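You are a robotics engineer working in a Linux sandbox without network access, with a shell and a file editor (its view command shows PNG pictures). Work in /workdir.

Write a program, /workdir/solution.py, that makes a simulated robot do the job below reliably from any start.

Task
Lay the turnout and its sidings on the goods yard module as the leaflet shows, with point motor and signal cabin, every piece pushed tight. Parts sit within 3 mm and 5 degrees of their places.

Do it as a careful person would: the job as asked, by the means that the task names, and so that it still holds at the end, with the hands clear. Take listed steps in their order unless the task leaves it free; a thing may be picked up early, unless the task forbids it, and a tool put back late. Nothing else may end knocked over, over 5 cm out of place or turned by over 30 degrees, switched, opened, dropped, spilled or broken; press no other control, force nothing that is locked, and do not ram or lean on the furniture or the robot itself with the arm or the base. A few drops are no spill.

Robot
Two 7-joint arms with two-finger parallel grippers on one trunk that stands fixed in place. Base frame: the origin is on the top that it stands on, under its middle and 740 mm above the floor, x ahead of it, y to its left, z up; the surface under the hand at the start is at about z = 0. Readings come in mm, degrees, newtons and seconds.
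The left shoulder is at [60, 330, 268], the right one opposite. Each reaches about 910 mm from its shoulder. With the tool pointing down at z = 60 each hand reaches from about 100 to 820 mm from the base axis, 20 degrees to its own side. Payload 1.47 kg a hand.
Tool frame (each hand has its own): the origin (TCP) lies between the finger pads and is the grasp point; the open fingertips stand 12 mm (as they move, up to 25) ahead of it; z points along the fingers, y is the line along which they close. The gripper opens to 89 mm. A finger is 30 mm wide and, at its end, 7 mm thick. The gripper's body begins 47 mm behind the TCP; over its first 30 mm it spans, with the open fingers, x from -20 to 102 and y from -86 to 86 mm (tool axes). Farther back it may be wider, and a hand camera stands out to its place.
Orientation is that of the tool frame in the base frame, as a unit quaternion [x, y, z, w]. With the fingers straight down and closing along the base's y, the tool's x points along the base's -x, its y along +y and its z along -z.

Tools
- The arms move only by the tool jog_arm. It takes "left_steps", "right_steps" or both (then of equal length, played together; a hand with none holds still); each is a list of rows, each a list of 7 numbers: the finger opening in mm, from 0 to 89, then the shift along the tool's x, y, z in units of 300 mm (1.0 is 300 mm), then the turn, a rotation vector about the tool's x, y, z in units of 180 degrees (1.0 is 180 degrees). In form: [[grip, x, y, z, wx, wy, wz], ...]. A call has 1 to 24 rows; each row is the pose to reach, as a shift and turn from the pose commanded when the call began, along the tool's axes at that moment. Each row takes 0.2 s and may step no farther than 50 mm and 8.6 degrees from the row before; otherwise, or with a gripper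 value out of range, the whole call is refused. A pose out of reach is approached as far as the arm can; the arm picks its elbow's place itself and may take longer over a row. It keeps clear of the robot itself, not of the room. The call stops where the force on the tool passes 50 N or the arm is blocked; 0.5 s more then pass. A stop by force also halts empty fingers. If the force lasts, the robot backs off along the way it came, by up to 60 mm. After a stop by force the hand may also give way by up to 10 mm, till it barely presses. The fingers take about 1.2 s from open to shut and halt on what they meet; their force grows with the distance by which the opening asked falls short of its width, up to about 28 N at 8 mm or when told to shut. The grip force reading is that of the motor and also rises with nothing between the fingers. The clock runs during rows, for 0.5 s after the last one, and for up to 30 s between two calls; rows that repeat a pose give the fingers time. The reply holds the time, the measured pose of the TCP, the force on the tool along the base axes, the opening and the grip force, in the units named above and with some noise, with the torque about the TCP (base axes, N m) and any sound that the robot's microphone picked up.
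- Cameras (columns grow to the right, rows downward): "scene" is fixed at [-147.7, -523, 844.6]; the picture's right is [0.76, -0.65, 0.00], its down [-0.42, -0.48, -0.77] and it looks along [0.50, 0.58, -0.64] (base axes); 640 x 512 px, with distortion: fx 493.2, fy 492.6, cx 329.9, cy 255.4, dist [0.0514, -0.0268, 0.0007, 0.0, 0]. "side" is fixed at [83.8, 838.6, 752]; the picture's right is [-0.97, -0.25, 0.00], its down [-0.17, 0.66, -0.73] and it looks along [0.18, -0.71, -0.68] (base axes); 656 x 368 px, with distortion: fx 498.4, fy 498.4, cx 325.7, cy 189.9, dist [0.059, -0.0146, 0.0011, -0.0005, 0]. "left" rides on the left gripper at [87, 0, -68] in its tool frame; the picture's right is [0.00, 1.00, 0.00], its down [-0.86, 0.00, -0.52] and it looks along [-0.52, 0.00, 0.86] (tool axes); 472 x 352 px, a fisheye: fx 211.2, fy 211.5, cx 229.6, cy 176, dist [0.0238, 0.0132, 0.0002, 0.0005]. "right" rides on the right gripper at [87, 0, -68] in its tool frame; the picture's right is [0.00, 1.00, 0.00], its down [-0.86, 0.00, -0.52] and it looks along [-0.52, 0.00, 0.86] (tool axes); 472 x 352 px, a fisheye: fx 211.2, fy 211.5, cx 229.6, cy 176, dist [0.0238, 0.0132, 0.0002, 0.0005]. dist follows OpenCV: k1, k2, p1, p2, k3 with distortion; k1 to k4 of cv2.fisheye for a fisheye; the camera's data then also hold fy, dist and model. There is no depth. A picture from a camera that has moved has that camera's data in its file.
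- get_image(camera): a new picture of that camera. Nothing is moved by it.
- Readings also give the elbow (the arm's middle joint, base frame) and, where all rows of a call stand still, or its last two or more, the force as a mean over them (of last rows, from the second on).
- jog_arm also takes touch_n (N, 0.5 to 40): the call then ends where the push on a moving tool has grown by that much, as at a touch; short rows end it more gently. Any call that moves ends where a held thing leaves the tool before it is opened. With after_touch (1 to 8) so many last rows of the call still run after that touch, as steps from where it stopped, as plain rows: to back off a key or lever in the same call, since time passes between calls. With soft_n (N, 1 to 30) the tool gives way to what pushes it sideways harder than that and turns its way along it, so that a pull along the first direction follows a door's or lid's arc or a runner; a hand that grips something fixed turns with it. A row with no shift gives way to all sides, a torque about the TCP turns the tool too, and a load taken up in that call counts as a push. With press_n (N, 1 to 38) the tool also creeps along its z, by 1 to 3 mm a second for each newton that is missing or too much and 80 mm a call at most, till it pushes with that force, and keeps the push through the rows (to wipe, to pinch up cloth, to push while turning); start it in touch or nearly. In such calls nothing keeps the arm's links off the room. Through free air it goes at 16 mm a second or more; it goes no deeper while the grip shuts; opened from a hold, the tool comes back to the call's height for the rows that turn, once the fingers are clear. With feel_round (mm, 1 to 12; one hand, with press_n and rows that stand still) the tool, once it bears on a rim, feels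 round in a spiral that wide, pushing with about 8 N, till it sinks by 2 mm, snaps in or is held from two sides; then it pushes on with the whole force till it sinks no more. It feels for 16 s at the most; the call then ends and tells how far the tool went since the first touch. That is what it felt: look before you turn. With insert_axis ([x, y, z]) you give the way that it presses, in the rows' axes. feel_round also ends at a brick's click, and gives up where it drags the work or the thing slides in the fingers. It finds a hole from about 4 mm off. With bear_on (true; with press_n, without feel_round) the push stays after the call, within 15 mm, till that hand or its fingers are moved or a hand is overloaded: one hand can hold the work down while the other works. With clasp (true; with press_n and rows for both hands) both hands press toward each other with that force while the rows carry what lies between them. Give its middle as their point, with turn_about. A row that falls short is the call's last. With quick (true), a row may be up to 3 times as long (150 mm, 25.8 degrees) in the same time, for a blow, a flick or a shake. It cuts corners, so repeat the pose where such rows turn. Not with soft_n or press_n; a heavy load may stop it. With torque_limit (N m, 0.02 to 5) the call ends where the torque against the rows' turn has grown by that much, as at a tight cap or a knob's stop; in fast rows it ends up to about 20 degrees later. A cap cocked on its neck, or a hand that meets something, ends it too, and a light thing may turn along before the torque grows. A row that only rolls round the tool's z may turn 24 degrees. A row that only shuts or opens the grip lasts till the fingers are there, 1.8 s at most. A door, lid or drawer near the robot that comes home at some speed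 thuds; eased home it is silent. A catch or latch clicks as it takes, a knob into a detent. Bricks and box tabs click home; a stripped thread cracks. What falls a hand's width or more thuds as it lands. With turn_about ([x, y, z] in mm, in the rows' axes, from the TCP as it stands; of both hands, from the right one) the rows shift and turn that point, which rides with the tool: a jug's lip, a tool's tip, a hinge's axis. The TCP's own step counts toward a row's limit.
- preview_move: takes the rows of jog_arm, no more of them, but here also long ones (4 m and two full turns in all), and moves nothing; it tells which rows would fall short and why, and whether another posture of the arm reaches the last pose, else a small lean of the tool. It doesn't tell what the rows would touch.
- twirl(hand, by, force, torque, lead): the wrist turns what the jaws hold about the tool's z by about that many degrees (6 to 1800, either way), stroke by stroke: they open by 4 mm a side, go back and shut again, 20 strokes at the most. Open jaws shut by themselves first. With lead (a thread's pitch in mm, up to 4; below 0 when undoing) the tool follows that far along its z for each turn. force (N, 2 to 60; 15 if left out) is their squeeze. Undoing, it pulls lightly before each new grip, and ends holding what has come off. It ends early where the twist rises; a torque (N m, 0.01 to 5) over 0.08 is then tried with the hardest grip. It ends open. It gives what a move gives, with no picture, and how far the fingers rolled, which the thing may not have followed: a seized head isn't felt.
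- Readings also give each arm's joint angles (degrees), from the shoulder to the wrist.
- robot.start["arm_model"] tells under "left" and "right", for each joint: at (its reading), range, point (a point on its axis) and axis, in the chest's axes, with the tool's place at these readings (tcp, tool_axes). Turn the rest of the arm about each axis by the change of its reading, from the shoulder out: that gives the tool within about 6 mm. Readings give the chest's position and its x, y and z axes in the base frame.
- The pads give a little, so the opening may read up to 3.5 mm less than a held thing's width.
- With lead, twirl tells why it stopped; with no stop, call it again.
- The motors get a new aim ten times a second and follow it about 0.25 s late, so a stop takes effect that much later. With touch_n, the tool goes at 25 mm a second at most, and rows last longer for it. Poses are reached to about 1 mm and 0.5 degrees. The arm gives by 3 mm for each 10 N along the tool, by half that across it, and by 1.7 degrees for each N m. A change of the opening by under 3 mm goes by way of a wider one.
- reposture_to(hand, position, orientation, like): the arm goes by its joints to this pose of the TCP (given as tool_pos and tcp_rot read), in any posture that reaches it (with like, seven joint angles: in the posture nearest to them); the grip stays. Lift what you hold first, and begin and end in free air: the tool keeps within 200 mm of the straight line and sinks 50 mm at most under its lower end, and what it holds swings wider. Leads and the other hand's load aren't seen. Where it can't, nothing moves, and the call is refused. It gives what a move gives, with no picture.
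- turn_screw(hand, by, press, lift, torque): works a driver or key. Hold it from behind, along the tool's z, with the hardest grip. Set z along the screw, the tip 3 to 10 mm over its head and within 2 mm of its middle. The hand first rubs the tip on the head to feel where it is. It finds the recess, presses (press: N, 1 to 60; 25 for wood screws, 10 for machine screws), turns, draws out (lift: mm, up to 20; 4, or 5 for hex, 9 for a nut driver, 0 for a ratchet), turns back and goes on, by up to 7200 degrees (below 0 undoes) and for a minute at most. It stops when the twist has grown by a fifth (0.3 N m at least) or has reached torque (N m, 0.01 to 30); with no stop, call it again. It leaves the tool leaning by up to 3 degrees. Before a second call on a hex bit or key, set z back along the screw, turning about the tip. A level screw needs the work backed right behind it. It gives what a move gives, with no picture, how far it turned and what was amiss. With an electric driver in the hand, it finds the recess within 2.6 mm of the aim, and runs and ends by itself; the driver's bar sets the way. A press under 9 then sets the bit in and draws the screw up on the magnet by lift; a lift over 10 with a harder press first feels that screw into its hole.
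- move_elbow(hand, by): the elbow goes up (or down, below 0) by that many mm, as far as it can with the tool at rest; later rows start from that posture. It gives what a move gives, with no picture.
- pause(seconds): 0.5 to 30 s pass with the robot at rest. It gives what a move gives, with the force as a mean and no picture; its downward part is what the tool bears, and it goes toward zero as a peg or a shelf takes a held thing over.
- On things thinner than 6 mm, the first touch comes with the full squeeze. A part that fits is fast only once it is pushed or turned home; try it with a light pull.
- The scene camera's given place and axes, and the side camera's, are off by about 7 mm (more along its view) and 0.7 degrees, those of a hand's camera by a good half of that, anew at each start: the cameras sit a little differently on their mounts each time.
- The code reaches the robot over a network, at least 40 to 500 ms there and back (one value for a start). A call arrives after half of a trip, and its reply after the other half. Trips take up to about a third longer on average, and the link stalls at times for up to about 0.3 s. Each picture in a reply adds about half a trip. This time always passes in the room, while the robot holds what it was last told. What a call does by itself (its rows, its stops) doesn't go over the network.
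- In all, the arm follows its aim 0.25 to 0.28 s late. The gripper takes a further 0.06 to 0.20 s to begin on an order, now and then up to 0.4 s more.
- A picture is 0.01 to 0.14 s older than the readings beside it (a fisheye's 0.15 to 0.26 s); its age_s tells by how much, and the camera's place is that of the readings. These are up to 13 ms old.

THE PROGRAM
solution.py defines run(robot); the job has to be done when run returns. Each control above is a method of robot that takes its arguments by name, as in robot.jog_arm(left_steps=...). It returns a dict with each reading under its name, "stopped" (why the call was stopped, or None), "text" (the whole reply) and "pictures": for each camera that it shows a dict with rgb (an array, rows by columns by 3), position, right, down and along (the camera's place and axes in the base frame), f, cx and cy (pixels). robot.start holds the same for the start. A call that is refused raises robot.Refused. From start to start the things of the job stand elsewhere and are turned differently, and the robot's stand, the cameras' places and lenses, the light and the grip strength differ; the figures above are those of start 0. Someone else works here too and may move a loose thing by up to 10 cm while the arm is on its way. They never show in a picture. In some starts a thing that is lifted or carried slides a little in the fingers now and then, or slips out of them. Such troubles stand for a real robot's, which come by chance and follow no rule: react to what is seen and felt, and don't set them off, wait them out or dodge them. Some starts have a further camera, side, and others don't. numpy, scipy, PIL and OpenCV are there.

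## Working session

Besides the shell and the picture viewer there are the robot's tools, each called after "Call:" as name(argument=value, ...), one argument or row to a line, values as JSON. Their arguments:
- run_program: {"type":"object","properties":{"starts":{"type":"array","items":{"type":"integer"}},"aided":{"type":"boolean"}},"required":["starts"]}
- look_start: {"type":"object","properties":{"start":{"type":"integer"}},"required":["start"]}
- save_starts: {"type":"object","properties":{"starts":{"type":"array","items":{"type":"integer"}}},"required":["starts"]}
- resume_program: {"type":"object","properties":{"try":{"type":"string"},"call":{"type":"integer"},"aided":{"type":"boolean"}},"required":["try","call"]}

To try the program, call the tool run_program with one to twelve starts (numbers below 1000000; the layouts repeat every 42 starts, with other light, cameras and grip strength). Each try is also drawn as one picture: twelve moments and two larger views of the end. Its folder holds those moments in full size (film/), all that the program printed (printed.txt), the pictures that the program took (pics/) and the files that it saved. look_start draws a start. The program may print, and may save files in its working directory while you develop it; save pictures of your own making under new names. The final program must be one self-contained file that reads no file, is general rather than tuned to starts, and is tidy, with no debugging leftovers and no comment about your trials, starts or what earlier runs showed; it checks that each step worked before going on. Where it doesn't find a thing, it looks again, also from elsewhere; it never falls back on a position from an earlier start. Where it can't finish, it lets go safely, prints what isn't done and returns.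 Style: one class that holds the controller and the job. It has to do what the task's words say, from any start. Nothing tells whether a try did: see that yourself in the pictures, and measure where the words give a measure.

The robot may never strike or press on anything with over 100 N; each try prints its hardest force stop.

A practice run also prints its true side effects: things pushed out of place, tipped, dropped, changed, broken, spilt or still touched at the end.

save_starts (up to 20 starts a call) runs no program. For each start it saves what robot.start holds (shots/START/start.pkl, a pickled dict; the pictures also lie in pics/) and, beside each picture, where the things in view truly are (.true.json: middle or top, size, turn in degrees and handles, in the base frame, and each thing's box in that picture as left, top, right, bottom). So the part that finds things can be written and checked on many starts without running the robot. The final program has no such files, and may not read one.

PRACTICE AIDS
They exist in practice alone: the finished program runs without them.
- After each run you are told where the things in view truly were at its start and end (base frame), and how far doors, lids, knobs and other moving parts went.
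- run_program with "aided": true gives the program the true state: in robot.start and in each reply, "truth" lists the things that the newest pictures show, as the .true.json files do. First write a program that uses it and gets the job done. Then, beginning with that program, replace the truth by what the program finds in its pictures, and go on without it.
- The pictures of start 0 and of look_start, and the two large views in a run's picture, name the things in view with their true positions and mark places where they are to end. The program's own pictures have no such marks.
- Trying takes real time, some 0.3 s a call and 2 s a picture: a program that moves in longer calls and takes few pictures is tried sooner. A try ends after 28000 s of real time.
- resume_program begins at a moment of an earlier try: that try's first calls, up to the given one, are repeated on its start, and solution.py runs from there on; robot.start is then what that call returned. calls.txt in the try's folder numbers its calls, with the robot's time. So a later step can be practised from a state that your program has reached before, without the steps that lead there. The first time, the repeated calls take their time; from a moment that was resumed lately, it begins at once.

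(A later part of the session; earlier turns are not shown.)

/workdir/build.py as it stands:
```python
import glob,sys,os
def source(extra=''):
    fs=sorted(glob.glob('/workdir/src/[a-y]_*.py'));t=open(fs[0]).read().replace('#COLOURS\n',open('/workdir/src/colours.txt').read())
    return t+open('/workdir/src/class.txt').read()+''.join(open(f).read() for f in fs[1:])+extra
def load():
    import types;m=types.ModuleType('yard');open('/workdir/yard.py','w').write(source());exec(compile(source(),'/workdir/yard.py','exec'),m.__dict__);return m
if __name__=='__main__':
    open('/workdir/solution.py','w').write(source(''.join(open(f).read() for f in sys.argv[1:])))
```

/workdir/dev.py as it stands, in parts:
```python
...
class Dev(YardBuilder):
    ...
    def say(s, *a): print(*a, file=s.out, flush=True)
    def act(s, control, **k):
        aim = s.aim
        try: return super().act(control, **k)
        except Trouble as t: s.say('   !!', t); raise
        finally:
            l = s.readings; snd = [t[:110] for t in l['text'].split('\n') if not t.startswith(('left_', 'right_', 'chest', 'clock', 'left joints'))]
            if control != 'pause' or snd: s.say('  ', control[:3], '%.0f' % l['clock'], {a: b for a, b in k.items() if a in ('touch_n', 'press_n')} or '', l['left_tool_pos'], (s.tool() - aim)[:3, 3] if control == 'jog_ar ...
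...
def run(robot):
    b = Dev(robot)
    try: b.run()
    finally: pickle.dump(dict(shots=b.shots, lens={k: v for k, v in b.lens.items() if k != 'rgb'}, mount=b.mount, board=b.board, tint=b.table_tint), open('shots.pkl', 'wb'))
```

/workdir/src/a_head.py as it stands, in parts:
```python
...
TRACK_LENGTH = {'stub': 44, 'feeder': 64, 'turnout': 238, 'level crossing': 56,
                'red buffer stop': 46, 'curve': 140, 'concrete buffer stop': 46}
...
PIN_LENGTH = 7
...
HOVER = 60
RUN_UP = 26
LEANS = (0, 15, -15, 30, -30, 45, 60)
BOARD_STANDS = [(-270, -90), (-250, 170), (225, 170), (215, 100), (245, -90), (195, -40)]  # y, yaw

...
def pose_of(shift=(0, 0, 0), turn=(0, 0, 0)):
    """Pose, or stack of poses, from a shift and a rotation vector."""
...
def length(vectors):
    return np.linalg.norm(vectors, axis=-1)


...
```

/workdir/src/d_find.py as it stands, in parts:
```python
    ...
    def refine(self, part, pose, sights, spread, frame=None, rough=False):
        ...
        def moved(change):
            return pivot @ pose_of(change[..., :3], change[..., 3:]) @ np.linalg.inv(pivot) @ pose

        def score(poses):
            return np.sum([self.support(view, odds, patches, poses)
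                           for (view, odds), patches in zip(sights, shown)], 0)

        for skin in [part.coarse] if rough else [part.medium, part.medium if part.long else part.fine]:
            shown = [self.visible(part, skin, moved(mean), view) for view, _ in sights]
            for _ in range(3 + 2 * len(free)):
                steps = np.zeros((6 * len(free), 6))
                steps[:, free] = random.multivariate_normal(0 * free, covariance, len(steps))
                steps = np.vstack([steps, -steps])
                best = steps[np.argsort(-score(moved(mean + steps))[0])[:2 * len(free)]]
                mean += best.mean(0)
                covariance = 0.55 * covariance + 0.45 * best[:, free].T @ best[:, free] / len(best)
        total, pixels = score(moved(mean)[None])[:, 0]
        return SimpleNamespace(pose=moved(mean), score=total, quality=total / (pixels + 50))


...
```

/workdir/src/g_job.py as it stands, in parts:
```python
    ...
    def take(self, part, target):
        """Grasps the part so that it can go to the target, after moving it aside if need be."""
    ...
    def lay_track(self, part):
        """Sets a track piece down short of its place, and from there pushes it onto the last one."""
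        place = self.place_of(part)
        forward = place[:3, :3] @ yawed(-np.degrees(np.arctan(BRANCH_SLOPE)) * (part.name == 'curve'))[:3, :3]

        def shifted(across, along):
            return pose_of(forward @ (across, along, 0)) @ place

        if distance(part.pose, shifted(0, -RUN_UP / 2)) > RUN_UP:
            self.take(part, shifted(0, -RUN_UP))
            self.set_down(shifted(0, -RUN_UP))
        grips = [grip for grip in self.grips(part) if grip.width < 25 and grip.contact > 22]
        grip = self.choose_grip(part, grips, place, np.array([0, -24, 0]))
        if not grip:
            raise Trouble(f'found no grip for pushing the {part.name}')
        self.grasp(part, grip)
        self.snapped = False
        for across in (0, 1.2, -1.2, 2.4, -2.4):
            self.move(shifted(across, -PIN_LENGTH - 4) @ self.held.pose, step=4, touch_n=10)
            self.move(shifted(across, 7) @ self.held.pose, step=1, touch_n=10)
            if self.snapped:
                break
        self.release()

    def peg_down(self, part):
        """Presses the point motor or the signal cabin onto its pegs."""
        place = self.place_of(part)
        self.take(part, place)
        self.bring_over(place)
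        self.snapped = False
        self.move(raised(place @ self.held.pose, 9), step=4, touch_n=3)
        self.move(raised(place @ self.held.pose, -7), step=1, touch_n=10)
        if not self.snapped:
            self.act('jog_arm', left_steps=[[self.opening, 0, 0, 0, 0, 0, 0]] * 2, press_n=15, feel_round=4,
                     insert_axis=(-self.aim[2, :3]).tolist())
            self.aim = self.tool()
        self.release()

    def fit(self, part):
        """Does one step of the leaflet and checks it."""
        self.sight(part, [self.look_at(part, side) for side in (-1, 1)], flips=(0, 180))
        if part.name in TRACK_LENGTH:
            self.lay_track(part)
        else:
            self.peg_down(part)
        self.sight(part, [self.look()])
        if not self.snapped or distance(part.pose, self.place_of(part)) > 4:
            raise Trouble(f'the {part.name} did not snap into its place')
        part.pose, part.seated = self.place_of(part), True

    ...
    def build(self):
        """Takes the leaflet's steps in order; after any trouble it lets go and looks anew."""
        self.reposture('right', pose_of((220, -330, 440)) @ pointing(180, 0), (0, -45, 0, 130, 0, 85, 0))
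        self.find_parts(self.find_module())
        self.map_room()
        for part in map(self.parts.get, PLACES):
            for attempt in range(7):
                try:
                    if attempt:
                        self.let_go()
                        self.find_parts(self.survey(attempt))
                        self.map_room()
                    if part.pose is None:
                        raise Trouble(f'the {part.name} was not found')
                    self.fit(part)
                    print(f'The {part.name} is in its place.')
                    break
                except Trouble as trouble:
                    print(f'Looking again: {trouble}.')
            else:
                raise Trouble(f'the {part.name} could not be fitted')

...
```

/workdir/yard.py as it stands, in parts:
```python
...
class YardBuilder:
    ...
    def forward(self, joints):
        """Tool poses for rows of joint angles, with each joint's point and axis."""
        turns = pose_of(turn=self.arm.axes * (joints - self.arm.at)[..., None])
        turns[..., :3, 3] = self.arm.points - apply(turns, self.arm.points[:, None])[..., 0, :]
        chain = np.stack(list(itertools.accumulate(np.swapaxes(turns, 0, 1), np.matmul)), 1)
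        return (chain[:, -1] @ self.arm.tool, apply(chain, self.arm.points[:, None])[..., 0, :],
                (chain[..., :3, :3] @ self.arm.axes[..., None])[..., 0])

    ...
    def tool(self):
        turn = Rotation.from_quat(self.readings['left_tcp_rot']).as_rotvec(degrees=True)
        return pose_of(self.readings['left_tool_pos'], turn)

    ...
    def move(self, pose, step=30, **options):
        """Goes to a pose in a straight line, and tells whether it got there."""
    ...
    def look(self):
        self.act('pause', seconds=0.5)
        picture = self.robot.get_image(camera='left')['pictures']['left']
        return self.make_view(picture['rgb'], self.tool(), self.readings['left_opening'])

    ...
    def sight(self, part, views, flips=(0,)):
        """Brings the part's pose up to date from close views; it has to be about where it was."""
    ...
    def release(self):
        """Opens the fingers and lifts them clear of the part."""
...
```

```bash
cd /workdir; grep -v "^   rep" runs/015_start3/log.txt | head -90 | cut -c1-230
```

```text
   jog 6  [68.3, 730.5, 335.3] [ 0.   0.  -0.1] [-87 -15  -2 115   0  80  92] F [-0.4, -1.0, -0.1] o 88.6 
FOUND board [440.  367.4] 0.0 fee(126.5 497.4 -26.9) tur(323.4 453.2 5.2) lev(215.2 331.9 -14.1) red(250.7 208.2 13.0) cur(315.6 213.1 -7.5) con(146.5 248.5 -9.0) poi(226.4 420.4 -73.2) sig(196.0 212.1 15.4)
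== feeder
   jog 63  [504.1, 515.6, 145.2] [-0.1  0.4  0.3] [-20  11   1 117 -10  58 127] F [-0.5, -0.1, 0.1] o 88.6 
   jog 66  [110.2, 583.4, 90.4] [ 1.2 -0.3  0.7] [-79 -29   0 169   0  40 131] F [0.0, 1.1, 0.6] o 88.6 
 fit fee [13, 14] q2.41 s12901 d [-0.5 -0.4  0. ] [0.  0.  0.5]
 fit fee [13, 14] q1.52 s8199 d [ 0.1 -0.8  0. ] [ 0.  0. -0.]
GRASP fee(125.9 497.3 -26.4) yaw -116 lean -15 w22.0 o36.0 c28 cost2.1 [  0.  -32.1  11.9]
   jog 78  [125.4, 496.5, 91.3] [-0.1 -0.2  0.5] [-66 -36  -1 171  -2  60  -3] F [-0.3, 0.6, -0.8] o 35.8 
 fit fee [15] q2.76 s7128 d [-0.3  0.   0. ] [ 0.   0.  -0.3]
 fit fee [13, 14, 15] q2.53 s19997 d [0.2 0.  0. ] [0.  0.  0.3]
   jog 81  [124.6, 496.8, 71.3] [-0.8  0.   0.5] [-66 -31  -2 172  -2  54  -3] F [0.2, 0.0, -0.7] o 35.8 
   jog 85 {'touch_n': 4} [125.4, 497.0, 31.5] [-0.   0.2  0.7] [-66 -20  -2 174  -3  42  -2] F [-0.2, -0.1, -0.2] o 35.8 
   jog 86  [125.4, 497.0, 31.4] [-0.   0.2  0.6] [-66 -20  -2 174  -3  42  -2] F [0.2, 0.2, 0.7] o 22.2 
   jog 87  [125.7, 495.6, 56.1] [ 0.3 -1.2 -0.3] [-66 -28  -2 173  -2  50  -2] F [-0.1, 0.0, -0.6] o 22.2 
 fit fee [16] q2.17 s7558 d [0.  2.2 0.9] [ 1.7 -0.   0. ] off [ -1.7 -23.6  22.6] -0.2
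 HOLD q0 2.14
   jog 96 {'touch_n': 3} [454.6, 554.7, 43.7] [-1.4  1.9  4.3] [-33  20  -1 123  18  47  42] F [0.1, -0.3, -0.3] o 22.2 ['stopped in row 21 (left hand): the force on the tool changed by as much as was asked; the commanded pose now
   jog 98  [455.8, 553.8, 43.5] [ 1.2 -0.9 -0.2] [-33  20  -1 123  18  47  42] F [0.6, 0.9, -0.5] o 35.9 
   jog 99  [455.9, 553.1, 105.1] [ 1.3 -1.6  1.4] [-32  13  -2 122  16  55  45] F [-0.1, 0.4, 0.6] o 35.9 
GRASP fee(454.5 555.2 -0.2) yaw 90 lean 0 w22.0 o33.0 c28 cost1.4 [ -0.  -24.9  10. ]
   jog 104  [454.3, 560.0, 100.1] [-0.3  0.1  0.3] [ -30    8    0  130    0   42 -120] F [-0.1, -0.1, 0.2] o 32.8 
 fit fee [17] q2.78 s6996 d [0.3 0.8 0. ] [0. 0. 0.] off [ -1.1 -23.4   0. ] -0.2
   jog 107  [453.9, 560.8, 79.2] [-1.   0.1 -0.6] [ -30   11    0  131    0   38 -121] F [0.0, -0.2, -0.5] o 33.1 
   jog 110 {'touch_n': 4} [454.2, 559.9, 39.6] [-0.7 -0.8 -0.2] [ -30   16    0  132    0   32 -120] F [-0.6, -0.4, 1.1] o 33.1 
   jog 112  [454.4, 559.9, 39.8] [-0.5 -0.8  0. ] [ -30   16    0  132    0   32 -120] F [0.1, -0.1, -0.5] o 22.3 
   jog 113 {'touch_n': 10} [455.6, 573.2, 39.8] [-0.4  0.9  0. ] [ -31   17    0  130    0   33 -121] F [-0.5, -0.1, 0.2] o 22.3 
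   jog 117 {'touch_n': 10} [456.0, 583.3, 39.9] [ 0.  -7.   0.1] [ -32   18    0  128    0   34 -123] F [0.3, 0.4, -0.4] o 22.3 ['heard: snap', 'stopped in row 17 (left hand): the force on the tool changed by as much as was asked;
   jog 118  [456.0, 583.3, 39.9] [0. 0. 0.] [ -32   18    0  128    0   34 -123] F [-0.3, 0.8, -0.2] o 32.9 
   jog 119  [455.6, 582.6, 100.7] [-0.4 -0.7  0.8] [ -32   10    0  127    0   42 -123] F [-0.7, 0.4, 1.2] o 32.9 
 fit fee [18] q2.47 s6190 d [0.3 0.  0. ] [ 0.   0.  -0.2] off [ 0.3 -0.1  0. ] -0.3
== turnout
 fit tur [19, 20] q2.21 s34125 d [0.4 0.  0. ] [ 0.   0.  -0.2]
 fit tur [19, 20] q1.28 s18659 d [ -1.2 -34.9   0. ] [0.  0.  5.8]
GRASP tur(323.9 453.3 5.1) yaw -90 lean 0 w33.9 o47.9 c11 cost2.8 [  -5.4 -137.9    9. ]
   jog 140  [333.5, 440.9, 87.1] [-0.3 -0.3 -0.1] [-23 -19   1 162   1  37  68] F [0.6, -0.9, -0.1] o 48.0 
 fit tur [21] q2.27 s23650 d [-0.1 -1.7 -0. ] [0.  0.  0.1]
 fit tur [19, 20, 21] q2.24 s57748 d [0.1 1.9 0. ] [0. 0. 0.]
   jog 144  [333.8, 441.7, 67.0] [ 0.1  0.3 -0.2] [-23 -15   1 163   1  32  68] F [-0.1, 0.4, 0.0] o 48.0 
   jog 148 {'touch_n': 4} [333.6, 440.9, 26.9] [-0.1 -0.5 -0.3] [-23  -6   1 164   0  22  68] F [0.0, -0.6, -0.2] o 48.0 
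   jog 149  [333.6, 440.8, 26.9] [-0.1 -0.6 -0.3] [-23  -6   1 164   0  22  68] F [0.6, -1.0, 0.3] o 33.8 
   jog 150  [332.4, 442.0, 67.1] [-1.3  0.6 -0.3] [-23 -15   1 164   0  32  68] F [0.2, -0.3, 0.2] o 33.8 
   jog 152  [451.4, 388.4, 61.2] [ 0.1 -0.4  0.3] [-16   4   8 144   0  32  77] F [0.5, 0.0, -1.4] o 33.8 
 fit tur [22] q2.50 s43103 d [ 0.4  4.9 -3.2] [-1.2  0.1 -0. ] off [  0.3 -21.4  19.3] -0.1
 HOLD q0 2.30
   jog 159 {'touch_n': 3} [451.0, 388.5, 38.7] [-0.3 -0.3  3.8] [-16   8   7 144  -2  28  78] F [-0.3, 0.7, 0.9] o 33.8 ['stopped in row 21 (left hand): the force on the tool changed by as much as was asked; the commanded pose now
   jog 160  [451.0, 388.5, 38.7] [0. 0. 0.] [-16   8   7 144  -2  28  78] F [0.9, 0.1, 0.0] o 47.9 
   jog 161  [451.5, 388.3, 97.8] [ 0.5 -0.2 -0.9] [-16  -2   7 143   1  39  76] F [0.5, 0.0, 0.3] o 47.9 
GRASP tur(442.2 402.0 -0.1) yaw 90 lean 15 w23.3 o34.3 c26 cost1.9 [ -0.3 -22.1  10.9]
   jog 164  [451.1, 389.1, 108.0] [ 0.1  0.6 -0.3] [-16  -3   7 142   1  41  76] F [-0.5, 0.5, -0.6] o 47.9 
   jog 170  [454.6, 499.0, 102.5] [-0.6 -0.7 -0.3] [ -29    8    0  129   17   52 -130] F [-1.2, 0.5, -0.6] o 47.9 
   jog 171  [455.0, 499.8, 102.1] [-0.2  0.1 -0.7] [ -29    8    0  129   17   52 -130] F [0.7, -0.6, 0.8] o 34.0 
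 fit tur [23] q2.32 s17548 d [ 0.6 -1.6  0. ] [ 0.   0.  -0.1] off [  0.3 -27.9   0. ] -0.1
   jog 173  [455.3, 498.1, 82.4] [-0.6 -0.  -0.4] [ -29   10    0  130   18   48 -131] F [0.7, -0.5, -0.4] o 34.0 
   jog 177 {'touch_n': 4} [456.0, 497.8, 42.1] [ 0.1 -0.3 -0.7] [ -29   16    1  130   20   42 -133] F [0.5, 0.0, 0.4] o 34.0 
   jog 178  [455.9, 497.8, 42.2] [ 0.  -0.3 -0.6] [ -29   16    1  130   20   42 -133] F [-0.4, 0.9, 0.1] o 23.1 
   jog 179 {'touch_n': 10} [455.5, 514.2, 42.0] [ 0.1 -0.5 -0.2] [ -30   17    0  129   19   44 -135] F [0.3, -0.4, 0.4] o 23.1 
   jog 184 {'touch_n': 10} [455.8, 525.0, 41.9] [ 0.4 -7.7 -0.3] [ -31   18    0  127   19   45 -136] F [-0.2, -1.9, 1.1] o 23.1 ['heard: snap', 'stopped in row 19 (left hand): the force on the tool changed by as much as was asked
   jog 185  [455.8, 524.9, 43.1] [ 0.  -0.1  1.2] [ -30   18    0  127   18   45 -135] F [-0.3, -0.2, -0.8] o 34.0 
   jog 186  [455.4, 524.9, 102.2] [-0.4 -0.1  0.3] [ -30   10   -1  126   16   53 -132] F [-0.3, 0.0, 0.1] o 34.0 
 fit tur [24] q2.20 s17671 d [1.4 7.6 0. ] [0.  0.  0.3] off [1.1 6.7 0. ] -0.1
TROUBLE the turnout did not snap into its place
   jog 189  [455.6, 525.0, 102.2] [-0.2  0.   0.3] [ -30   10   -1  126   16   53 -132] F [0.8, 0.7, -0.5] o 41.8 
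   jog 190  [455.7, 523.5, 129.2] [-0.1 -1.5 -0.8] [ -30    8   -1  124   15   57 -131] F [-1.1, 0.2, -0.9] o 41.8 
   jog 191  [456.1, 523.7, 129.4] [ 0.3 -1.3 -0.6] [ -30    8   -1  124   15   57 -131] F [0.2, -0.1, -0.1] o 89.2 
FOUND board [440.  367.4] 0.0 tur(443.0 430.2 0.0) lev(215.0 332.1 -13.7) red(250.2 208.6 13.3) cur(314.8 210.9 -8.1) con(146.1 248.5 -9.5) poi(226.4 420.7 -72.2) sig(195.4 212.7 -164.7)
== turnout
 fit tur [32, 33] q2.37 s35654 d [ 0.1 -2.3  0. ] [ 0.  0. -0.] off [ 0.6 -0.4  0. ] -0.0
 fit tur [32, 33] q1.39 s20073 d [ -5.1 -31.    0. ] [ 0.   0.  -6.5]
GRASP tur(443.1 427.9 -0.0) yaw 90 lean 15 w23.3 o34.3 c26 cost1.9 [ -0.3 -22.1  10.9]
   jog 239  [455.2, 525.6, 101.9] [-0.8 -0.1 -0.9] [ -28   11   -4  125   17   53 -133] F [-0.8, 0.0, 0.0] o 89.2 
   jog 240  [456.1, 525.1, 101.7] [ 0.1 -0.6 -1.1] [ -28   11   -4  125   17   53 -133] F [0.5, 0.1, 0.9] o 34.0 
 fit tur [34] q2.22 s17905 d [0.8 7.1 0. ] [ 0.  0. -0.] off [1.4 6.7 0. ] -0.1
   jog 243  [457.9, 532.7, 82.5] [ 1.  -0.1 -0.3] [ -28   14   -4  125   18   51 -135] F [-0.3, 0.2, 0.1] o 34.0 
   jog 246 {'touch_n': 4} [456.8, 532.6, 43.2] [-0.1 -0.2  0.4] [ -28   19   -4  126   20   46 -137] F [0.1, 0.0, -0.3] o 34.0 
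   jog 248  [455.8, 532.7, 42.8] [-1.1 -0.1  0. ] [ -29   19   -4  126   20   46 -137] F [-2.2, 0.2, 0.4] o 22.7 
   jog 249 {'touch_n': 10} [454.7, 515.0, 42.6] [-0.7  0.  -0.2] [ -27   17   -3  128   20   44 -136] F [0.7, 1.7, -0.1] o 22.7 ['heard: pop']
   jog 254 {'touch_n': 10} [455.9, 531.6, 42.7] [ 0.5 -1.4 -0.1] [ -29   18   -3  126   20   45 -137] F [2.0, -2.2, 0.2] o 22.7 
   jog 255 {'touch_n': 10} [457.1, 514.3, 42.9] [ 0.5 -0.7  0.1] [ -27   17   -2  128   20   44 -136] F [-1.0, -0.5, 0.5] o 22.7 
   jog 259 {'touch_n': 10} [456.4, 531.6, 42.9] [-0.2 -1.4  0.1] [ -29   18   -3  126   20   45 -137] F [1.1, -2.6, 0.5] o 22.7 
   jog 261 {'touch_n': 10} [454.3, 514.8, 42.8] [ 0.1 -0.2  0. ] [ -28   17   -2  128   20   44 -136] F [-0.6, 0.0, 2.1] o 22.7 
   jog 265 {'touch_n': 10} [453.4, 525.9, 42.6] [-0.8 -7.1 -0.2] [ -29   18   -3  127   20   45 -137] F [0.8, -0.9, 0.7] o 22.7 ['stopped in row 19 (left hand): the force on the tool changed by as much as was asked; the commanded 
   jog 266 {'touch_n': 10} [458.1, 515.5, 42.8] [0.3 0.5 0. ] [ -28   17   -2  128   20   44 -135] F [0.2, 0.2, 0.6] o 22.7 
   jog 271 {'touch_n': 10} [457.7, 532.0, 42.7] [-0.1 -1.  -0.1] [ -29   19   -3  126   20   45 -136] F [-1.8, -3.5, 0.3] o 22.7 
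   jog 272 {'touch_n': 10} [453.8, 515.2, 42.9] [0.8 0.2 0.1] [ -28   17   -2  129   20   44 -135] F [0.0, 0.8, 0.2] o 22.7 
   jog 276 {'touch_n': 10} [453.2, 526.0, 42.7] [ 0.2 -7.  -0.1] [ -29   18   -3  127   20   45 -137] F [-0.1, -0.8, 0.4] o 22.7 ['stopped in row 18 (left hand): the force on the tool changed by as much as was asked; the commanded
   jog 277  [453.2, 525.9, 42.7] [ 0.  -0.1  0. ] [ -29   17   -3  128   20   44 -136] F [0.0, -0.7, -1.3] o 33.7 
   jog 278  [453.3, 525.6, 102.4] [ 0.1 -0.4 -0.3] [ -28   10   -4  126   17   53 -133] F [-0.2, -0.4, 0.2] o 33.7 
 fit tur [35] q2.22 s16941 d [ 1.8 -0.3  0. ] [0.  0.  0.6] off [-0.2 -0.4  0. ] 0.7
TROUBLE the turnout did not snap into its place
```

```bash
cd /workdir && python - <<'E'
p='src/d_find.py';t=open(p).read()
t=t.replace('''                best = steps[np.argsort(-score(moved(mean + steps))[0])[:2 * len(free)]]
''','''                doubt = 40 * length((mean + steps)[:, free] / np.take(spread, free)) ** 2
                best = steps[np.argsort(doubt - score(moved(mean + steps))[0])[:2 * len(free)]]
''').replace("doubt = 40 *","doubt = (5 if rough else 40) *")
open(p,'w').write(t)
p='src/g_job.py';t=open(p).read()
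a=t.index("        self.snapped = False\n        for across");b=t.index("    def peg_down")
t=t[:a]+'''        self.snapped = False

        def pins_in():
            return ((self.tool() @ np.linalg.inv(self.held.pose) - place)[:3, 3] @ forward)[1] > 3 - PIN_LENGTH

        for across in (0, 1.5, -1.5, 3, -3):
            if pins_in() or self.snapped:
                break
            self.move(shifted(across, -PIN_LENGTH - 4) @ self.held.pose, step=4, touch_n=10)
            self.move(shifted(across, 12) @ self.held.pose, step=1, touch_n=10)
        tight = self.snapped or pins_in() and not self.move(
            pose_of(12 * forward[:, 1]) @ self.aim, step=0.5, touch_n=18)
        self.release()
        return tight

'''+t[b:]
t=t.replace('''            self.aim = self.tool()
        self.release()
''','''            self.aim = self.tool()
        self.release()
        return self.snapped
''')
t=t.replace('''        if part.name in TRACK_LENGTH:
            self.lay_track(part)
        else:
            self.peg_down(part)
        self.sight(part, [self.look()])
        if not self.snapped or distance''','''        tight = self.lay_track(part) if part.name in TRACK_LENGTH else self.peg_down(part)
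        self.sight(part, [self.look()])
        if not tight or distance''')
t=t.replace("for attempt in range(7):","for attempt in range(ATTEMPTS):")
open(p,'w').write(t)
p='src/a_head.py';t=open(p).read()
t=t.replace("RUN_UP = 26\n","RUN_UP = 26\nATTEMPTS = 3\n")
open(p,'w').write(t)
E
python - <<'E'
p='/workdir/dev.py';t=open(p).read()
t=t.replace("snd = [t[:110]","snd = [t.replace('(left hand): the force on the tool changed by as much as was asked; the commanded pose now','')[:150]")
t=t.replace("    finally: pickle","    finally: b.say('cpu', time.process_time()); pickle")
open(p,'w').write(t)
E
python build.py dev.py
```

```text
(no output)
```

Call:
run_program(
  starts=[3,5,7,8],
)

```text
start 3: the program ran to its end; ended at 488 s after 304 calls; force stops 0; side effects: none; picture: runs/016_start3/film.png
truly, at the start (base frame, mm): feeder track section middle [126.0, 498.0, 10.0], turned -27.0 degrees; turnout section middle [323.0, 453.0, 9.0], turned 5.0 degrees; level crossing section middle [215.0, 332.0, 9.0], turned -13.0 degrees; red buffer stop middle [250.0, 208.0, 13.0], turned 13.0 degrees; curved track section middle [315.0, 211.0, 9.0], turned -8.0 degrees; concrete buffer stop middle [146.0, 249.0, 14.0], turned -7.0 degrees; point motor middle [227.0, 420.0, 9.0], turned -163.0 degrees; signal cabin middle [196.0, 212.0, 23.0], turned -74.0 degrees; pier footing middle [365.0, -13.0, 11.0], turned -91.0 degrees; pier footing middle [365.0, -74.0, 11.0], turned -91.0 degrees; stone abutment middle [250.0, -14.0, 31.0], turned 94.0 degrees; girder span middle [297.0, -65.0, 8.0], turned -92.0 degrees; pier footing middle [365.0, -137.0, 11.0], turned -93.0 degrees; grey cleaning caddy middle [187.0, 815.0, 12.0], turned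 -90.0 degrees; goods yard leaflet middle [647.0, 355.0, 133.0], turned -86.0 degrees; pier cap middle [365.0, -199.0, 9.0], turned -87.0 degrees
truly, at the end (base frame, mm): feeder track section middle [456.0, 579.0, 22.0], turned 0.0 degrees; turnout section middle [442.0, 428.0, 21.0], turned 0.0 degrees; level crossing section middle [456.0, 281.0, 21.0], turned 0.0 degrees; red buffer stop middle [456.0, 230.0, 25.0], turned 0.0 degrees; curved track section middle [420.0, 239.0, 21.0], turned 0.0 degrees; concrete buffer stop middle [412.0, 146.0, 26.0], turned 0.0 degrees; point motor middle [483.0, 528.0, 21.0], turned -90.0 degrees; signal cabin middle [408.0, 573.0, 35.0], turned -90.0 degrees; oil bottle middle [437.0, 736.0, 36.0], turned -90.0 degrees; swab tube middle [437.0, 791.0, 43.0], turned -90.0 degrees; rail cleaner bottle middle [437.0, 852.0, 48.0], turned -90.0 degrees; goods yard leaflet middle [647.0, 355.0, 133.0], turned -86.0 degrees; grey cleaning caddy middle [187.0, 815.0, 12.0], turned -90.0 degrees; track deck middle [242.0, -257.0, 8.0], turned -90.0 degrees; girder span middle [297.0, -321.0, 8.0], turned -92.0 degrees
The feeder is in its place.
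The turnout is in its place.
The level crossing is in its place.
The red buffer stop is in its place.
The curve is in its place.
The concrete buffer stop is in its place.
The point motor is in its place.
The signal cabin is in its place.
The goods yard is laid.

start 5: the program ran to its end; ended at 548 s after 321 calls; force stops 0; side effects: none; picture: runs/016_start5/film.png
truly, at the start (base frame, mm): feeder track section middle [136.0, 635.0, 10.0], turned -9.0 degrees; turnout section middle [325.0, 585.0, 9.0], turned -5.0 degrees; level crossing section middle [247.0, 443.0, 9.0], turned 25.0 degrees; red buffer stop middle [238.0, 342.0, 13.0], turned -29.0 degrees; curved track section middle [322.0, 317.0, 9.0], turned 21.0 degrees; concrete buffer stop middle [184.0, 264.0, 14.0], turned -35.0 degrees; point motor middle [206.0, 622.0, 9.0], turned -61.0 degrees; signal cabin middle [213.0, 529.0, 23.0], turned 12.0 degrees; pier footing middle [365.0, 26.0, 11.0], turned -91.0 degrees; pier footing middle [365.0, 88.0, 11.0], turned -91.0 degrees; stone abutment middle [250.0, 86.0, 31.0], turned 94.0 degrees; pier footing middle [365.0, -36.0, 11.0], turned -93.0 degrees; girder span middle [297.0, 35.0, 8.0], turned -92.0 degrees; pier cap middle [365.0, -99.0, 9.0], turned -87.0 degrees; girder span middle [297.0, -93.0, 8.0], turned -92.0 degrees; track deck middle [242.0, -157.0, 8.0], turned -90.0 degrees
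truly, at the end (base frame, mm): feeder track section middle [456.0, 679.0, 22.0], turned 0.0 degrees; turnout section middle [442.0, 528.0, 21.0], turned 0.0 degrees; level crossing section middle [456.0, 381.0, 21.0], turned 0.0 degrees; red buffer stop middle [456.0, 330.0, 25.0], turned 0.0 degrees; curved track section middle [415.0, 332.0, 21.0], turned 2.0 degrees; concrete buffer stop middle [184.0, 264.0, 14.0], turned -35.0 degrees; point motor middle [206.0, 622.0, 9.0], turned -61.0 degrees; signal cabin middle [213.0, 529.0, 23.0], turned 12.0 degrees; goods yard leaflet middle [641.0, 354.0, 133.0], turned -90.0 degrees; pier footing middle [365.0, 88.0, 11.0], turned -91.0 degrees; stone abutment middle [250.0, 86.0, 31.0], turned 94.0 degrees; pier footing middle [365.0, 26.0, 11.0], turned -91.0 degrees; girder span middle [297.0, 35.0, 8.0], turned -92.0 degrees; pier footing middle [365.0, -36.0, 11.0], turned -93.0 degrees; pier cap middle [365.0, -99.0, 9.0], turned -87.0 degrees; girder span middle [297.0, -93.0, 8.0], turned -92.0 degrees
The feeder is in its place.
The turnout is in its place.
The level crossing is in its place.
The red buffer stop is in its place.
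Looking again: the curve did not snap into its place.
Looking again: the curve did not snap into its place.
Looking again: the curve did not snap into its place.
Giving up: the curve could not be fitted.
Not done: curve, concrete buffer stop, point motor, signal cabin.

start 7: the program ran to its end; ended at 585 s after 324 calls; force stops 0; side effects: none; picture: runs/016_start7/film.png
truly, at the start (base frame, mm): feeder track section middle [240.0, 365.0, 10.0], turned -6.0 degrees; turnout section middle [330.0, 208.0, 9.0], turned 9.0 degrees; level crossing section middle [239.0, 91.0, 9.0], turned -13.0 degrees; red buffer stop middle [201.0, -5.0, 13.0], turned 38.0 degrees; curved track section middle [304.0, -26.0, 9.0], turned 5.0 degrees; concrete buffer stop middle [130.0, 19.0, 14.0], turned 15.0 degrees; point motor middle [154.0, 179.0, 9.0], turned -3.0 degrees; signal cabin middle [232.0, 240.0, 23.0], turned -52.0 degrees; goods yard leaflet middle [650.0, 67.0, 133.0], turned -98.0 degrees; swab tube middle [437.0, 541.0, 43.0], turned -90.0 degrees; oil bottle middle [437.0, 486.0, 36.0], turned -90.0 degrees; rail cleaner bottle middle [437.0, 602.0, 48.0], turned -90.0 degrees; grey cleaning caddy middle [187.0, 565.0, 12.0], turned -90.0 degrees; pier footing middle [365.0, -262.0, 11.0], turned -91.0 degrees
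truly, at the end (base frame, mm): feeder track section middle [456.0, 329.0, 22.0], turned 0.0 degrees; turnout section middle [444.0, 178.0, 21.0], turned 0.0 degrees; level crossing section middle [458.0, 31.0, 21.0], turned 1.0 degrees; red buffer stop middle [459.0, -20.0, 25.0], turned 1.0 degrees; curved track section middle [423.0, -11.0, 21.0], turned 0.0 degrees; concrete buffer stop middle [130.0, 19.0, 14.0], turned 15.0 degrees; point motor middle [154.0, 179.0, 9.0], turned -3.0 degrees; signal cabin middle [232.0, 240.0, 23.0], turned -52.0 degrees; goods yard leaflet middle [650.0, 67.0, 133.0], turned -98.0 degrees; pier footing middle [365.0, -262.0, 11.0], turned -91.0 degrees; stone abutment middle [250.0, -264.0, 31.0], turned 94.0 degrees; pier footing middle [365.0, -324.0, 11.0], turned -91.0 degrees; girder span middle [297.0, -315.0, 8.0], turned -92.0 degrees; pier footing middle [365.0, -386.0, 11.0], turned -93.0 degrees; pier cap middle [365.0, -449.0, 9.0], turned -87.0 degrees; girder span middle [297.0, -443.0, 8.0], turned -92.0 degrees
The feeder is in its place.
The turnout is in its place.
The level crossing is in its place.
The red buffer stop is in its place.
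Looking again: the curve did not snap into its place.
Looking again: the curve did not snap into its place.
Looking again: the curve did not snap into its place.
Giving up: the curve could not be fitted.
Not done: curve, concrete buffer stop, point motor, signal cabin.

start 8: the program ran to its end; ended at 557 s after 345 calls; force stops 0; side effects: none; picture: runs/016_start8/film.png
truly, at the start (base frame, mm): feeder track section middle [196.0, 614.0, 10.0], turned 11.0 degrees; turnout section middle [338.0, 545.0, 9.0], turned -4.0 degrees; level crossing section middle [266.0, 465.0, 9.0], turned 6.0 degrees; red buffer stop middle [193.0, 390.0, 13.0], turned -20.0 degrees; curved track section middle [342.0, 287.0, 9.0], turned 16.0 degrees; concrete buffer stop middle [226.0, 233.0, 14.0], turned 12.0 degrees; point motor middle [106.0, 579.0, 9.0], turned -149.0 degrees; signal cabin middle [181.0, 503.0, 23.0], turned -32.0 degrees; pier footing middle [365.0, 26.0, 11.0], turned -91.0 degrees; pier footing middle [365.0, -37.0, 11.0], turned -93.0 degrees; pier footing middle [365.0, 87.0, 11.0], turned -91.0 degrees; viaduct leaflet middle [684.0, -157.0, 133.0], turned -90.0 degrees; pier cap middle [365.0, -99.0, 9.0], turned -87.0 degrees; girder span middle [297.0, 35.0, 8.0], turned -92.0 degrees; girder span middle [297.0, -94.0, 8.0], turned -93.0 degrees; stone abutment middle [250.0, 86.0, 31.0], turned 94.0 degrees
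truly, at the end (base frame, mm): feeder track section middle [456.0, 679.0, 22.0], turned 0.0 degrees; turnout section middle [442.0, 528.0, 21.0], turned 0.0 degrees; level crossing section middle [456.0, 381.0, 21.0], turned 0.0 degrees; red buffer stop middle [456.0, 330.0, 25.0], turned 0.0 degrees; curved track section middle [420.0, 339.0, 21.0], turned 0.0 degrees; concrete buffer stop middle [411.0, 246.0, 26.0], turned 0.0 degrees; point motor middle [483.0, 628.0, 21.0], turned -90.0 degrees; signal cabin middle [408.0, 673.0, 35.0], turned -90.0 degrees; oil bottle middle [437.0, 836.0, 36.0], turned -90.0 degrees; swab tube middle [437.0, 891.0, 43.0], turned -90.0 degrees; rail cleaner bottle middle [437.0, 952.0, 48.0], turned -90.0 degrees; goods yard leaflet middle [633.0, 470.0, 133.0], turned -93.0 degrees; grey cleaning caddy middle [187.0, 915.0, 12.0], turned -90.0 degrees
The feeder is in its place.
The turnout is in its place.
The level crossing is in its place.
The red buffer stop is in its place.
The curve is in its place.
The concrete buffer stop is in its place.
Looking again: the fingers did not close on the point motor as expected.
The point motor is in its place.
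The signal cabin is in its place.
The goods yard is laid.
```

```bash
cd /workdir; for s in 5 7; do echo "--- $s"; grep -E "^==|GRASP|snap|pop|TROUBLE|touch_n': 1[08]|off|cpu" runs/016_start$s/log.txt | sed -E 's/\[ *-?[0-9]+( +-?[0-9]+){6}\]//; s/stopped in row/row/' | cut -c1-150 | awk '/== turnout/{p=1} p' | head -62; done
```

```text
--- 5
== turnout
GRASP tur(325.2 585.3 -5.3) yaw -100 lean 0 w33.9 o47.9 c11 cost2.8 [  -5.4 -137.9    9. ]
 fit tur [22] q2.52 s41929 d [ 0.4  4.6 -0.8] [-2.1  0.2 -0. ] off [ -0.3 -21.   20.4] 0.0
GRASP tur(442.7 502.5 0.0) yaw -90 lean -15 w23.3 o34.3 c26 cost1.9 [ -0.3 -22.1  10.9]
 fit tur [23] q2.71 s11557 d [-0.2 -0.8  0. ] [ 0.  0. -0.] off [  0.3 -26.8   0. ] 0.0
   jog 189 {'touch_n': 10} [455.2, 615.9, 42.7] [ 0.   0.5 -0.2]  F [-0.1, 0.3, 0.6] o 22.9 
   jog 194 {'touch_n': 10} [455.6, 626.1, 42.6] [  0.4 -12.3  -0.3]  F [0.0, -0.6, -0.2] o 22.9 ['heard: snap', "row 19  lies on the row's line, as fa
 fit tur [24] q2.37 s10077 d [0.9 0.1 0. ] [0.  0.  0.1] off [ 0.4 -0.3  0. ] -0.3
== level crossing
GRASP lev(246.9 442.5 24.9) yaw -65 lean -15 w22.0 o36.0 c29 cost2.5 [  0.  -28.1  12.6]
 fit lev [28] q2.14 s6069 d [0.  2.2 1.6] [ 2.8  0.  -0. ] off [  0.2 -23.   23.6] 0.1
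GRASP lev(457.1 355.0 0.2) yaw -90 lean 0 w22.0 o33.0 c29 cost1.4 [ -0.  -24.7  10.8]
 fit lev [29] q1.90 s3867 d [ 0.2 -0.   0. ] [0.  0.  0.1] off [  1.4 -26.6   0. ] 0.2
   jog 247 {'touch_n': 10} [457.3, 372.0, 39.5] [1.5 0.6 0.2]  F [0.1, -1.1, 0.3] o 21.9 
   jog 251 {'touch_n': 10} [455.9, 381.6, 39.4] [  0.1 -12.8   0.1]  F [0.0, -1.4, -0.3] o 21.9 ['heard: snap', "row 17  lies on the row's line, as fa
 fit lev [30] q1.40 s2944 d [ 0.4 -0.5  0. ] [0.  0.  0.2] off [ 0.4 -1.3  0. ] -0.0
== red buffer stop
GRASP red(238.2 341.8 -29.2) yaw -119 lean -30 w22.0 o36.0 c22 cost2.7 [ -0.  -22.5  11.3]
 fit red [34] q2.24 s5614 d [0.  3.7 1.8] [-0.  0. -0.] off [  0.1 -22.5  24.3] -0.0
GRASP red(455.6 305.0 0.0) yaw -90 lean 0 w22.0 o33.0 c28 cost1.6 [  0. -26.   9.]
 fit red [35] q3.16 s5764 d [ 0.2 -0.6  0. ] [ 0.   0.  -0.1] off [  0.  -26.1   0. ] -0.1
   jog 303 {'touch_n': 10} [455.3, 311.8, 39.5] [-0.5 -0.6 -0.1]  F [-0.8, 0.2, 0.5] o 21.8 
   jog 307 {'touch_n': 10} [455.5, 323.5, 39.5] [ -0.3 -11.9  -0.1]  F [-0.8, -0.9, 0.8] o 21.8 ['heard: snap', "row 18  lies on the row's line, as fa
 fit red [36] q2.45 s4432 d [ 0.3 -0.   0. ] [ 0.   0.  -0.2] off [-0.  0.  0.] -0.3
== curve
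GRASP cur(321.9 317.5 21.2) yaw 102 lean 0 w22.4 o33.4 c28 cost1.4 [-11.5 -69.5   9.2]
 fit cur [40] q1.92 s15074 d [-0.2 -1.3 -2.2] [ 7.4 -1.2  0. ] off [ -4.2 -25.8  20.5] 0.1
GRASP cur(416.3 314.6 0.1) yaw -95 lean 0 w22.6 o33.6 c28 cost4.1 [-14.6 -92.5   9.2]
 fit cur [41] q2.84 s14966 d [0.8 0.2 0. ] [ 0.  0. -1.] off [ -2.9 -25.2   0. ] -0.9
   jog 368 {'touch_n': 10} [411.6, 301.2, 41.2] [-0.8 -0.4  0.9]  F [-0.3, 0.4, -0.5] o 21.7 
   jog 370 {'touch_n': 10} [413.6, 305.0, 40.3] [ -2.5 -19.3   0. ]  F [-0.5, -2.1, 0.4] o 21.7 ["row 10  lies on the row's line, as far along as the 
   jog 371 {'touch_n': 10} [413.0, 301.9, 40.1] [-0.8  0.5 -0.2]  F [-0.8, 0.0, 0.1] o 21.7 
   jog 374 {'touch_n': 10} [414.1, 305.0, 40.4] [ -3.5 -19.1   0.1]  F [-0.3, -1.7, 0.5] o 21.7 ["row 10  lies on the row's line, as far along as the 
   jog 375 {'touch_n': 10} [410.6, 301.0, 40.5] [-0.3 -0.9  0.2]  F [0.0, -0.6, -0.7] o 21.7 
   jog 377 {'touch_n': 10} [410.3, 304.9, 40.6] [ -4.4 -19.7   0.3]  F [-0.4, -0.8, 0.3] o 21.7 ["row 9  lies on the row's line, as far along as the t
   jog 378 {'touch_n': 10} [416.9, 301.1, 40.5] [ 1.6 -0.   0.2]  F [0.4, 0.4, 0.3] o 21.7 
   jog 381 {'touch_n': 10} [417.3, 305.3, 40.2] [ -1.8 -18.5  -0.1]  F [0.2, -0.3, 0.2] o 21.7 ["row 10  lies on the row's line, as far along as the t
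   jog 382 {'touch_n': 10} [408.3, 302.2, 40.3] [-1.1  0.1  0. ]  F [0.9, 0.1, 0.5] o 21.7 
   jog 385 {'touch_n': 10} [409.5, 305.0, 40.8] [ -3.7 -19.8   0.5]  F [0.8, -1.1, 0.1] o 21.7 ["row 9  lies on the row's line, as far along as the to
 fit cur [42] q2.87 s15177 d [-0.4 -0.4  0. ] [0.  0.  2.4] off [-5. -8.  0.] 2.4
TROUBLE the curve did not snap into its place
== curve
 fit cur [50, 51] q2.47 s18111 d [0.9 0.4 0. ] [ 0.   0.  -0.2] off [-5.1 -7.7  0. ] 1.6
GRASP cur(414.8 332.3 1.6) yaw -93 lean 0 w22.6 o33.6 c28 cost4.1 [-14.6 -92.5   9.2]
 fit cur [52] q2.84 s14936 d [ 0.4 -0.1  0. ] [0.  0.  0.8] off [-4.7 -7.8  0. ] 2.3
 fit cur [50, 51, 52] q2.63 s32972 d [-0.4  0.   0. ] [ 0.   0.  -0.5] off [-5.1 -7.8  0. ] 1.9
   jog 449 {'touch_n': 10} [413.2, 301.0, 39.1] [ 0.9 -0.3  0. ]  F [-0.8, -1.0, 0.6] o 22.0 
   jog 452 {'touch_n': 10} [413.3, 305.0, 39.4] [ -2.8 -19.    0.3]  F [0.0, -0.7, 0.5] o 22.0 ["row 11  lies on the row's line, as far along as the t
   jog 453 {'touch_n': 10} [414.6, 301.6, 39.4] [0.8 0.6 0.3]  F [0.2, 1.0, 1.7] o 22.0 
   jog 455 {'touch_n': 10} [414.4, 304.8, 39.6] [ -3.2 -18.9   0.5]  F [-0.1, -0.5, -0.1] o 22.0 ["row 10  lies on the row's line, as far along as the
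   jog 456 {'touch_n': 10} [410.9, 302.3, 39.2] [0.1 0.8 0.1]  F [-0.1, 1.3, -0.5] o 22.0 
   jog 459 {'touch_n': 10} [411.9, 305.0, 39.2] [ -2.7 -19.2   0.1]  F [-0.3, -0.9, 0.5] o 22.0 ["row 9  lies on the row's line, as far along as the t
   jog 460 {'touch_n': 10} [414.1, 301.1, 38.9] [-1.2  0.3 -0.2]  F [-0.9, 1.0, 3.2] o 22.0 
   jog 463 {'touch_n': 10} [415.3, 304.9, 39.1] [ -3.8 -18.6   0. ]  F [0.6, -1.8, 3.8] o 22.0 ["row 10  lies on the row's line, as far along as the t
   jog 464 {'touch_n': 10} [408.9, 302.1, 39.3] [-0.5  0.3  0.2]  F [0.7, 0.3, 0.0] o 22.0 
   jog 466 {'touch_n': 10} [410.3, 305.2, 39.1] [ -2.8 -19.3   0. ]  F [-1.5, -0.1, 3.4] o 22.0 ["row 8  lies on the row's line, as far along as the t
 fit cur [53] q2.86 s15551 d [-0.3 -0.5  0. ] [0.  0.  2.1] off [-4.1 -7.5  0. ] 1.9
TROUBLE the curve did not snap into its place
== curve
 fit cur [61, 62] q2.48 s18159 d [0.8 0.5 0. ] [ 0.   0.  -0.1] off [-4.9 -7.1  0. ] 1.2
GRASP cur(415.0 333.0 1.2) yaw -94 lean 0 w22.6 o33.6 c28 cost4.1 [-14.6 -92.5   9.2]
 fit cur [63] q2.86 s15004 d [ 0.6 -0.6  0. ] [0.  0.  0.8] off [-4.3 -7.7  0. ] 2.0
--- 7
== turnout
GRASP tur(330.9 208.5 9.3) yaw 95 lean 0 w33.9 o44.9 c11 cost3.0 [  -5.4 -137.9    9. ]
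 fit tur [22] q2.09 s56257 d [ 0.1  1.5 -0.4] [-0.9  0.1 -0. ] off [ -0.9 -24.   21.2] -0.0
GRASP tur(441.8 152.8 -0.1) yaw 90 lean 15 w23.2 o34.2 c26 cost2.1 [ -0.3 -22.1  10.9]
 fit tur [23] q2.06 s15879 d [ 0.4 -0.6  0. ] [0.  0.  0.1] off [ -0.2 -26.4  -0. ] 0.0
   jog 198 {'touch_n': 10} [455.0, 264.3, 42.7] [-0.3 -0.1  0.1]  F [-0.3, 0.3, 0.0] o 22.8 
   jog 203 {'touch_n': 10} [455.7, 275.3, 42.5] [  0.4 -12.1  -0.1]  F [0.1, -0.2, -0.5] o 22.8 ['heard: snap', "row 18  lies on the row's line, as fa
 fit tur [24] q1.98 s15463 d [1.2 1.8 0. ] [0. 0. 0.] off [0.5 1.6 0. ] -0.5
== level crossing
GRASP lev(239.2 90.8 -12.6) yaw 77 lean 0 w22.0 o36.0 c29 cost1.3 [  0.  -28.   10.9]
 fit lev [28] q1.37 s4594 d [-0.  -3.2  4.5] [-4.6 -0.   0. ] off [ -0.3 -29.   26.9] -0.1
GRASP lev(455.4 5.4 -0.2) yaw -90 lean 0 w22.0 o33.0 c29 cost1.4 [  0.  -24.7  10.8]
 fit lev [29] q1.92 s4133 d [-0.1 -1.1  0. ] [ 0.   0.  -0.5] off [ -0.6 -27.3  -0. ] -0.6
   jog 263 {'touch_n': 10} [455.4, 21.5, 39.1] [-0.5  0.2 -0.2]  F [-0.4, 0.1, 0.2] o 22.0 
   jog 267 {'touch_n': 10} [455.1, 31.1, 39.9] [ -0.8 -13.2   0.6]  F [0.0, -2.0, 0.0] o 22.0 ['heard: snap', "row 19  lies on the row's line, as far 
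 fit lev [30] q1.36 s2903 d [-0.1 -0.6  0. ] [ 0.   0.  -0.7] off [-0.9 -1.9  0. ] -1.0
== red buffer stop
GRASP red(200.2 -4.5 37.9) yaw 128 lean 0 w22.0 o36.0 c28 cost1.5 [ -0. -22.   9.]
 fit red [34] q1.26 s3378 d [-0.  -1.9  1.4] [-4.9 -0.  -0. ] off [  0.3 -28.2  23. ] 0.2
GRASP red(455.6 -45.8 0.2) yaw 90 lean 0 w22.0 o33.0 c28 cost1.6 [  0. -22.   9.]
 fit red [35] q2.63 s4823 d [0.7 1.4 0. ] [ 0.   0.  -0.1] off [  0.5 -24.9   0. ] 0.1
   jog 323 {'touch_n': 10} [456.6, -33.7, 39.7] [ 0.7 -0.2 -0.2]  F [0.8, -1.0, 2.3] o 21.9 
   jog 328 {'touch_n': 10} [455.2, -20.9, 40.3] [ -0.7 -10.4   0.4]  F [-0.3, -1.6, 0.0] o 21.9 ['heard: snap', "row 22  lies on the row's line, as fa
 fit red [36] q2.38 s4399 d [ 0.2 -0.5  0. ] [ 0.   0.  -0.1] off [-0.3  1.   0. ] -0.2
== curve
GRASP cur(303.3 -26.0 5.2) yaw 86 lean 0 w22.4 o33.4 c28 cost1.4 [-11.5 -69.5   9.2]
 fit cur [40] q1.79 s15234 d [ 0.2  1.4 -1.7] [ 0.9 -0.1  0. ] off [ -5.2 -25.   19.8] 0.1
GRASP cur(415.6 -35.8 0.1) yaw -95 lean 0 w22.6 o33.6 c28 cost4.1 [-14.6 -92.5   9.2]
 fit cur [41] q2.68 s15105 d [ 0.3 -0.6  0. ] [ 0.   0.  -0.9] off [ -4.2 -26.5  -0. ] -0.8
   jog 388 {'touch_n': 10} [412.1, -47.3, 39.4] [-0.3  0.8  0.1]  F [0.0, -0.6, 0.0] o 21.7 
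   jog 391 {'touch_n': 10} [412.6, -45.1, 39.8] [ -3.6 -19.7   0.5]  F [0.3, -1.6, 0.0] o 21.7 ["row 12  lies on the row's line, as far along as the t
   jog 392 {'touch_n': 10} [414.5, -48.9, 39.3] [ 0.6 -0.6  0. ]  F [0.1, 0.1, 1.6] o 21.7 
   jog 395 {'touch_n': 10} [414.0, -45.6, 39.5] [ -3.7 -20.    0.2]  F [-0.6, -1.2, 1.5] o 21.7 ["row 12  lies on the row's line, as far along as the 
   jog 396 {'touch_n': 10} [412.1, -46.0, 39.1] [ 1.2  1.8 -0.2]  F [0.4, 0.2, 2.9] o 21.7 
   jog 399 {'touch_n': 10} [412.0, -45.6, 39.2] [ -2.7 -20.5  -0.1]  F [-0.8, -1.6, 0.6] o 21.7 ["row 12  lies on the row's line, as far along as the 
   jog 400 {'touch_n': 10} [416.1, -47.5, 39.4] [0.7 1.1 0.1]  F [-1.2, 0.9, 3.5] o 21.7 
   jog 403 {'touch_n': 10} [416.0, -45.6, 39.2] [ -3.2 -19.7  -0.1]  F [-1.5, -0.2, 3.1] o 21.7 ["row 11  lies on the row's line, as far along as the 
   jog 404 {'touch_n': 10} [411.2, -47.0, 39.4] [1.7 0.6 0.1]  F [1.3, 0.4, 2.0] o 21.7 
   jog 407 {'touch_n': 10} [408.1, -45.4, 39.0] [ -5.2 -20.5  -0.3]  F [-0.5, -0.5, 0.3] o 21.7 ["row 11  lies on the row's line, as far along as the 
 fit cur [42] q2.66 s15229 d [2.  0.8 0. ] [0.  0.  2.3] off [-4.  -7.4  0. ] 2.1
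TROUBLE the curve did not snap into its place
== curve
 fit cur [50, 51] q2.32 s17039 d [-0.  -1.2  0. ] [ 0.  0. -0.] off [-4.1 -7.8  0. ] 1.4
GRASP cur(415.9 -17.7 1.4) yaw 87 lean 0 w22.6 o33.6 c28 cost4.1 [-14.6 -92.5   9.2]
 fit cur [52] q2.39 s9514 d [0.8 0.7 0. ] [ 0.   0.  -0.3] off [-3.3 -7.   0. ] 1.1
 fit cur [50, 51, 52] q2.34 s26369 d [-0.5 -0.1  0. ] [0.  0.  0.3] off [-3.7 -7.2  0. ] 1.4
   jog 476 {'touch_n': 10} [412.8, -47.2, 39.3] [0.3 0.3 0.1]  F [-0.3, 1.1, 1.7] o 21.9 
   jog 479 {'touch_n': 10} [413.0, -43.3, 39.9] [ -3.3 -18.5   0.7]  F [0.5, -0.9, -0.1] o 21.9 ["row 13  lies on the row's line, as far along as the 
   jog 480 {'touch_n': 10} [415.3, -46.6, 39.3] [1.3 1.1 0.1]  F [-0.1, 1.0, 2.5] o 21.9 
   jog 484 {'touch_n': 10} [414.6, -43.4, 39.3] [ -3.1 -18.3   0.1]  F [1.3, -2.9, -0.4] o 21.9 ["row 12  lies on the row's line, as far along as the 
   jog 485 {'touch_n': 10} [413.5, -46.0, 39.4] [2.5 1.3 0.2]  F [0.1, 1.4, 3.7] o 21.9 
   jog 488 {'touch_n': 10} [412.8, -43.7, 39.3] [ -2.  -19.1   0.1]  F [0.2, -1.3, 0.9] o 21.9 ["row 12  lies on the row's line, as far along as the t
   jog 489 {'touch_n': 10} [416.4, -47.9, 39.0] [ 1.   0.1 -0.2]  F [-0.1, -0.4, 2.7] o 21.9 
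   jog 493 {'touch_n': 10} [415.1, -43.5, 39.3] [ -4.1 -18.2   0.1]  F [-1.1, -2.7, -0.3] o 21.9 ["row 13  lies on the row's line, as far along as the
   jog 494 {'touch_n': 10} [411.7, -46.2, 39.2] [2.2 0.8 0. ]  F [1.0, -0.3, 3.9] o 21.9 
   jog 497 {'touch_n': 10} [410.9, -43.4, 39.2] [ -2.4 -19.1   0. ]  F [-0.1, -3.0, 0.2] o 21.9 ["row 11  lies on the row's line, as far along as the 
 fit cur [53] q2.34 s9639 d [-0.4 -0.5  0. ] [0.  0.  1.7] off [-3.8 -7.3 -0. ] 1.6
TROUBLE the curve did not snap into its place
== curve
 fit cur [60, 61] q2.33 s17070 d [1.  0.1 0. ] [0.  0.  0.1] off [-4.2 -6.9  0. ] 1.7
GRASP cur(415.8 -16.8 1.7) yaw 87 lean 0 w22.6 o33.6 c28 cost4.1 [-14.6 -92.5   9.2]
 fit cur [62] q2.40 s9694 d [ 0.8 -0.8  0. ] [ 0.   0.  -0.2] off [-3.4 -7.7  0. ] 1.6
```

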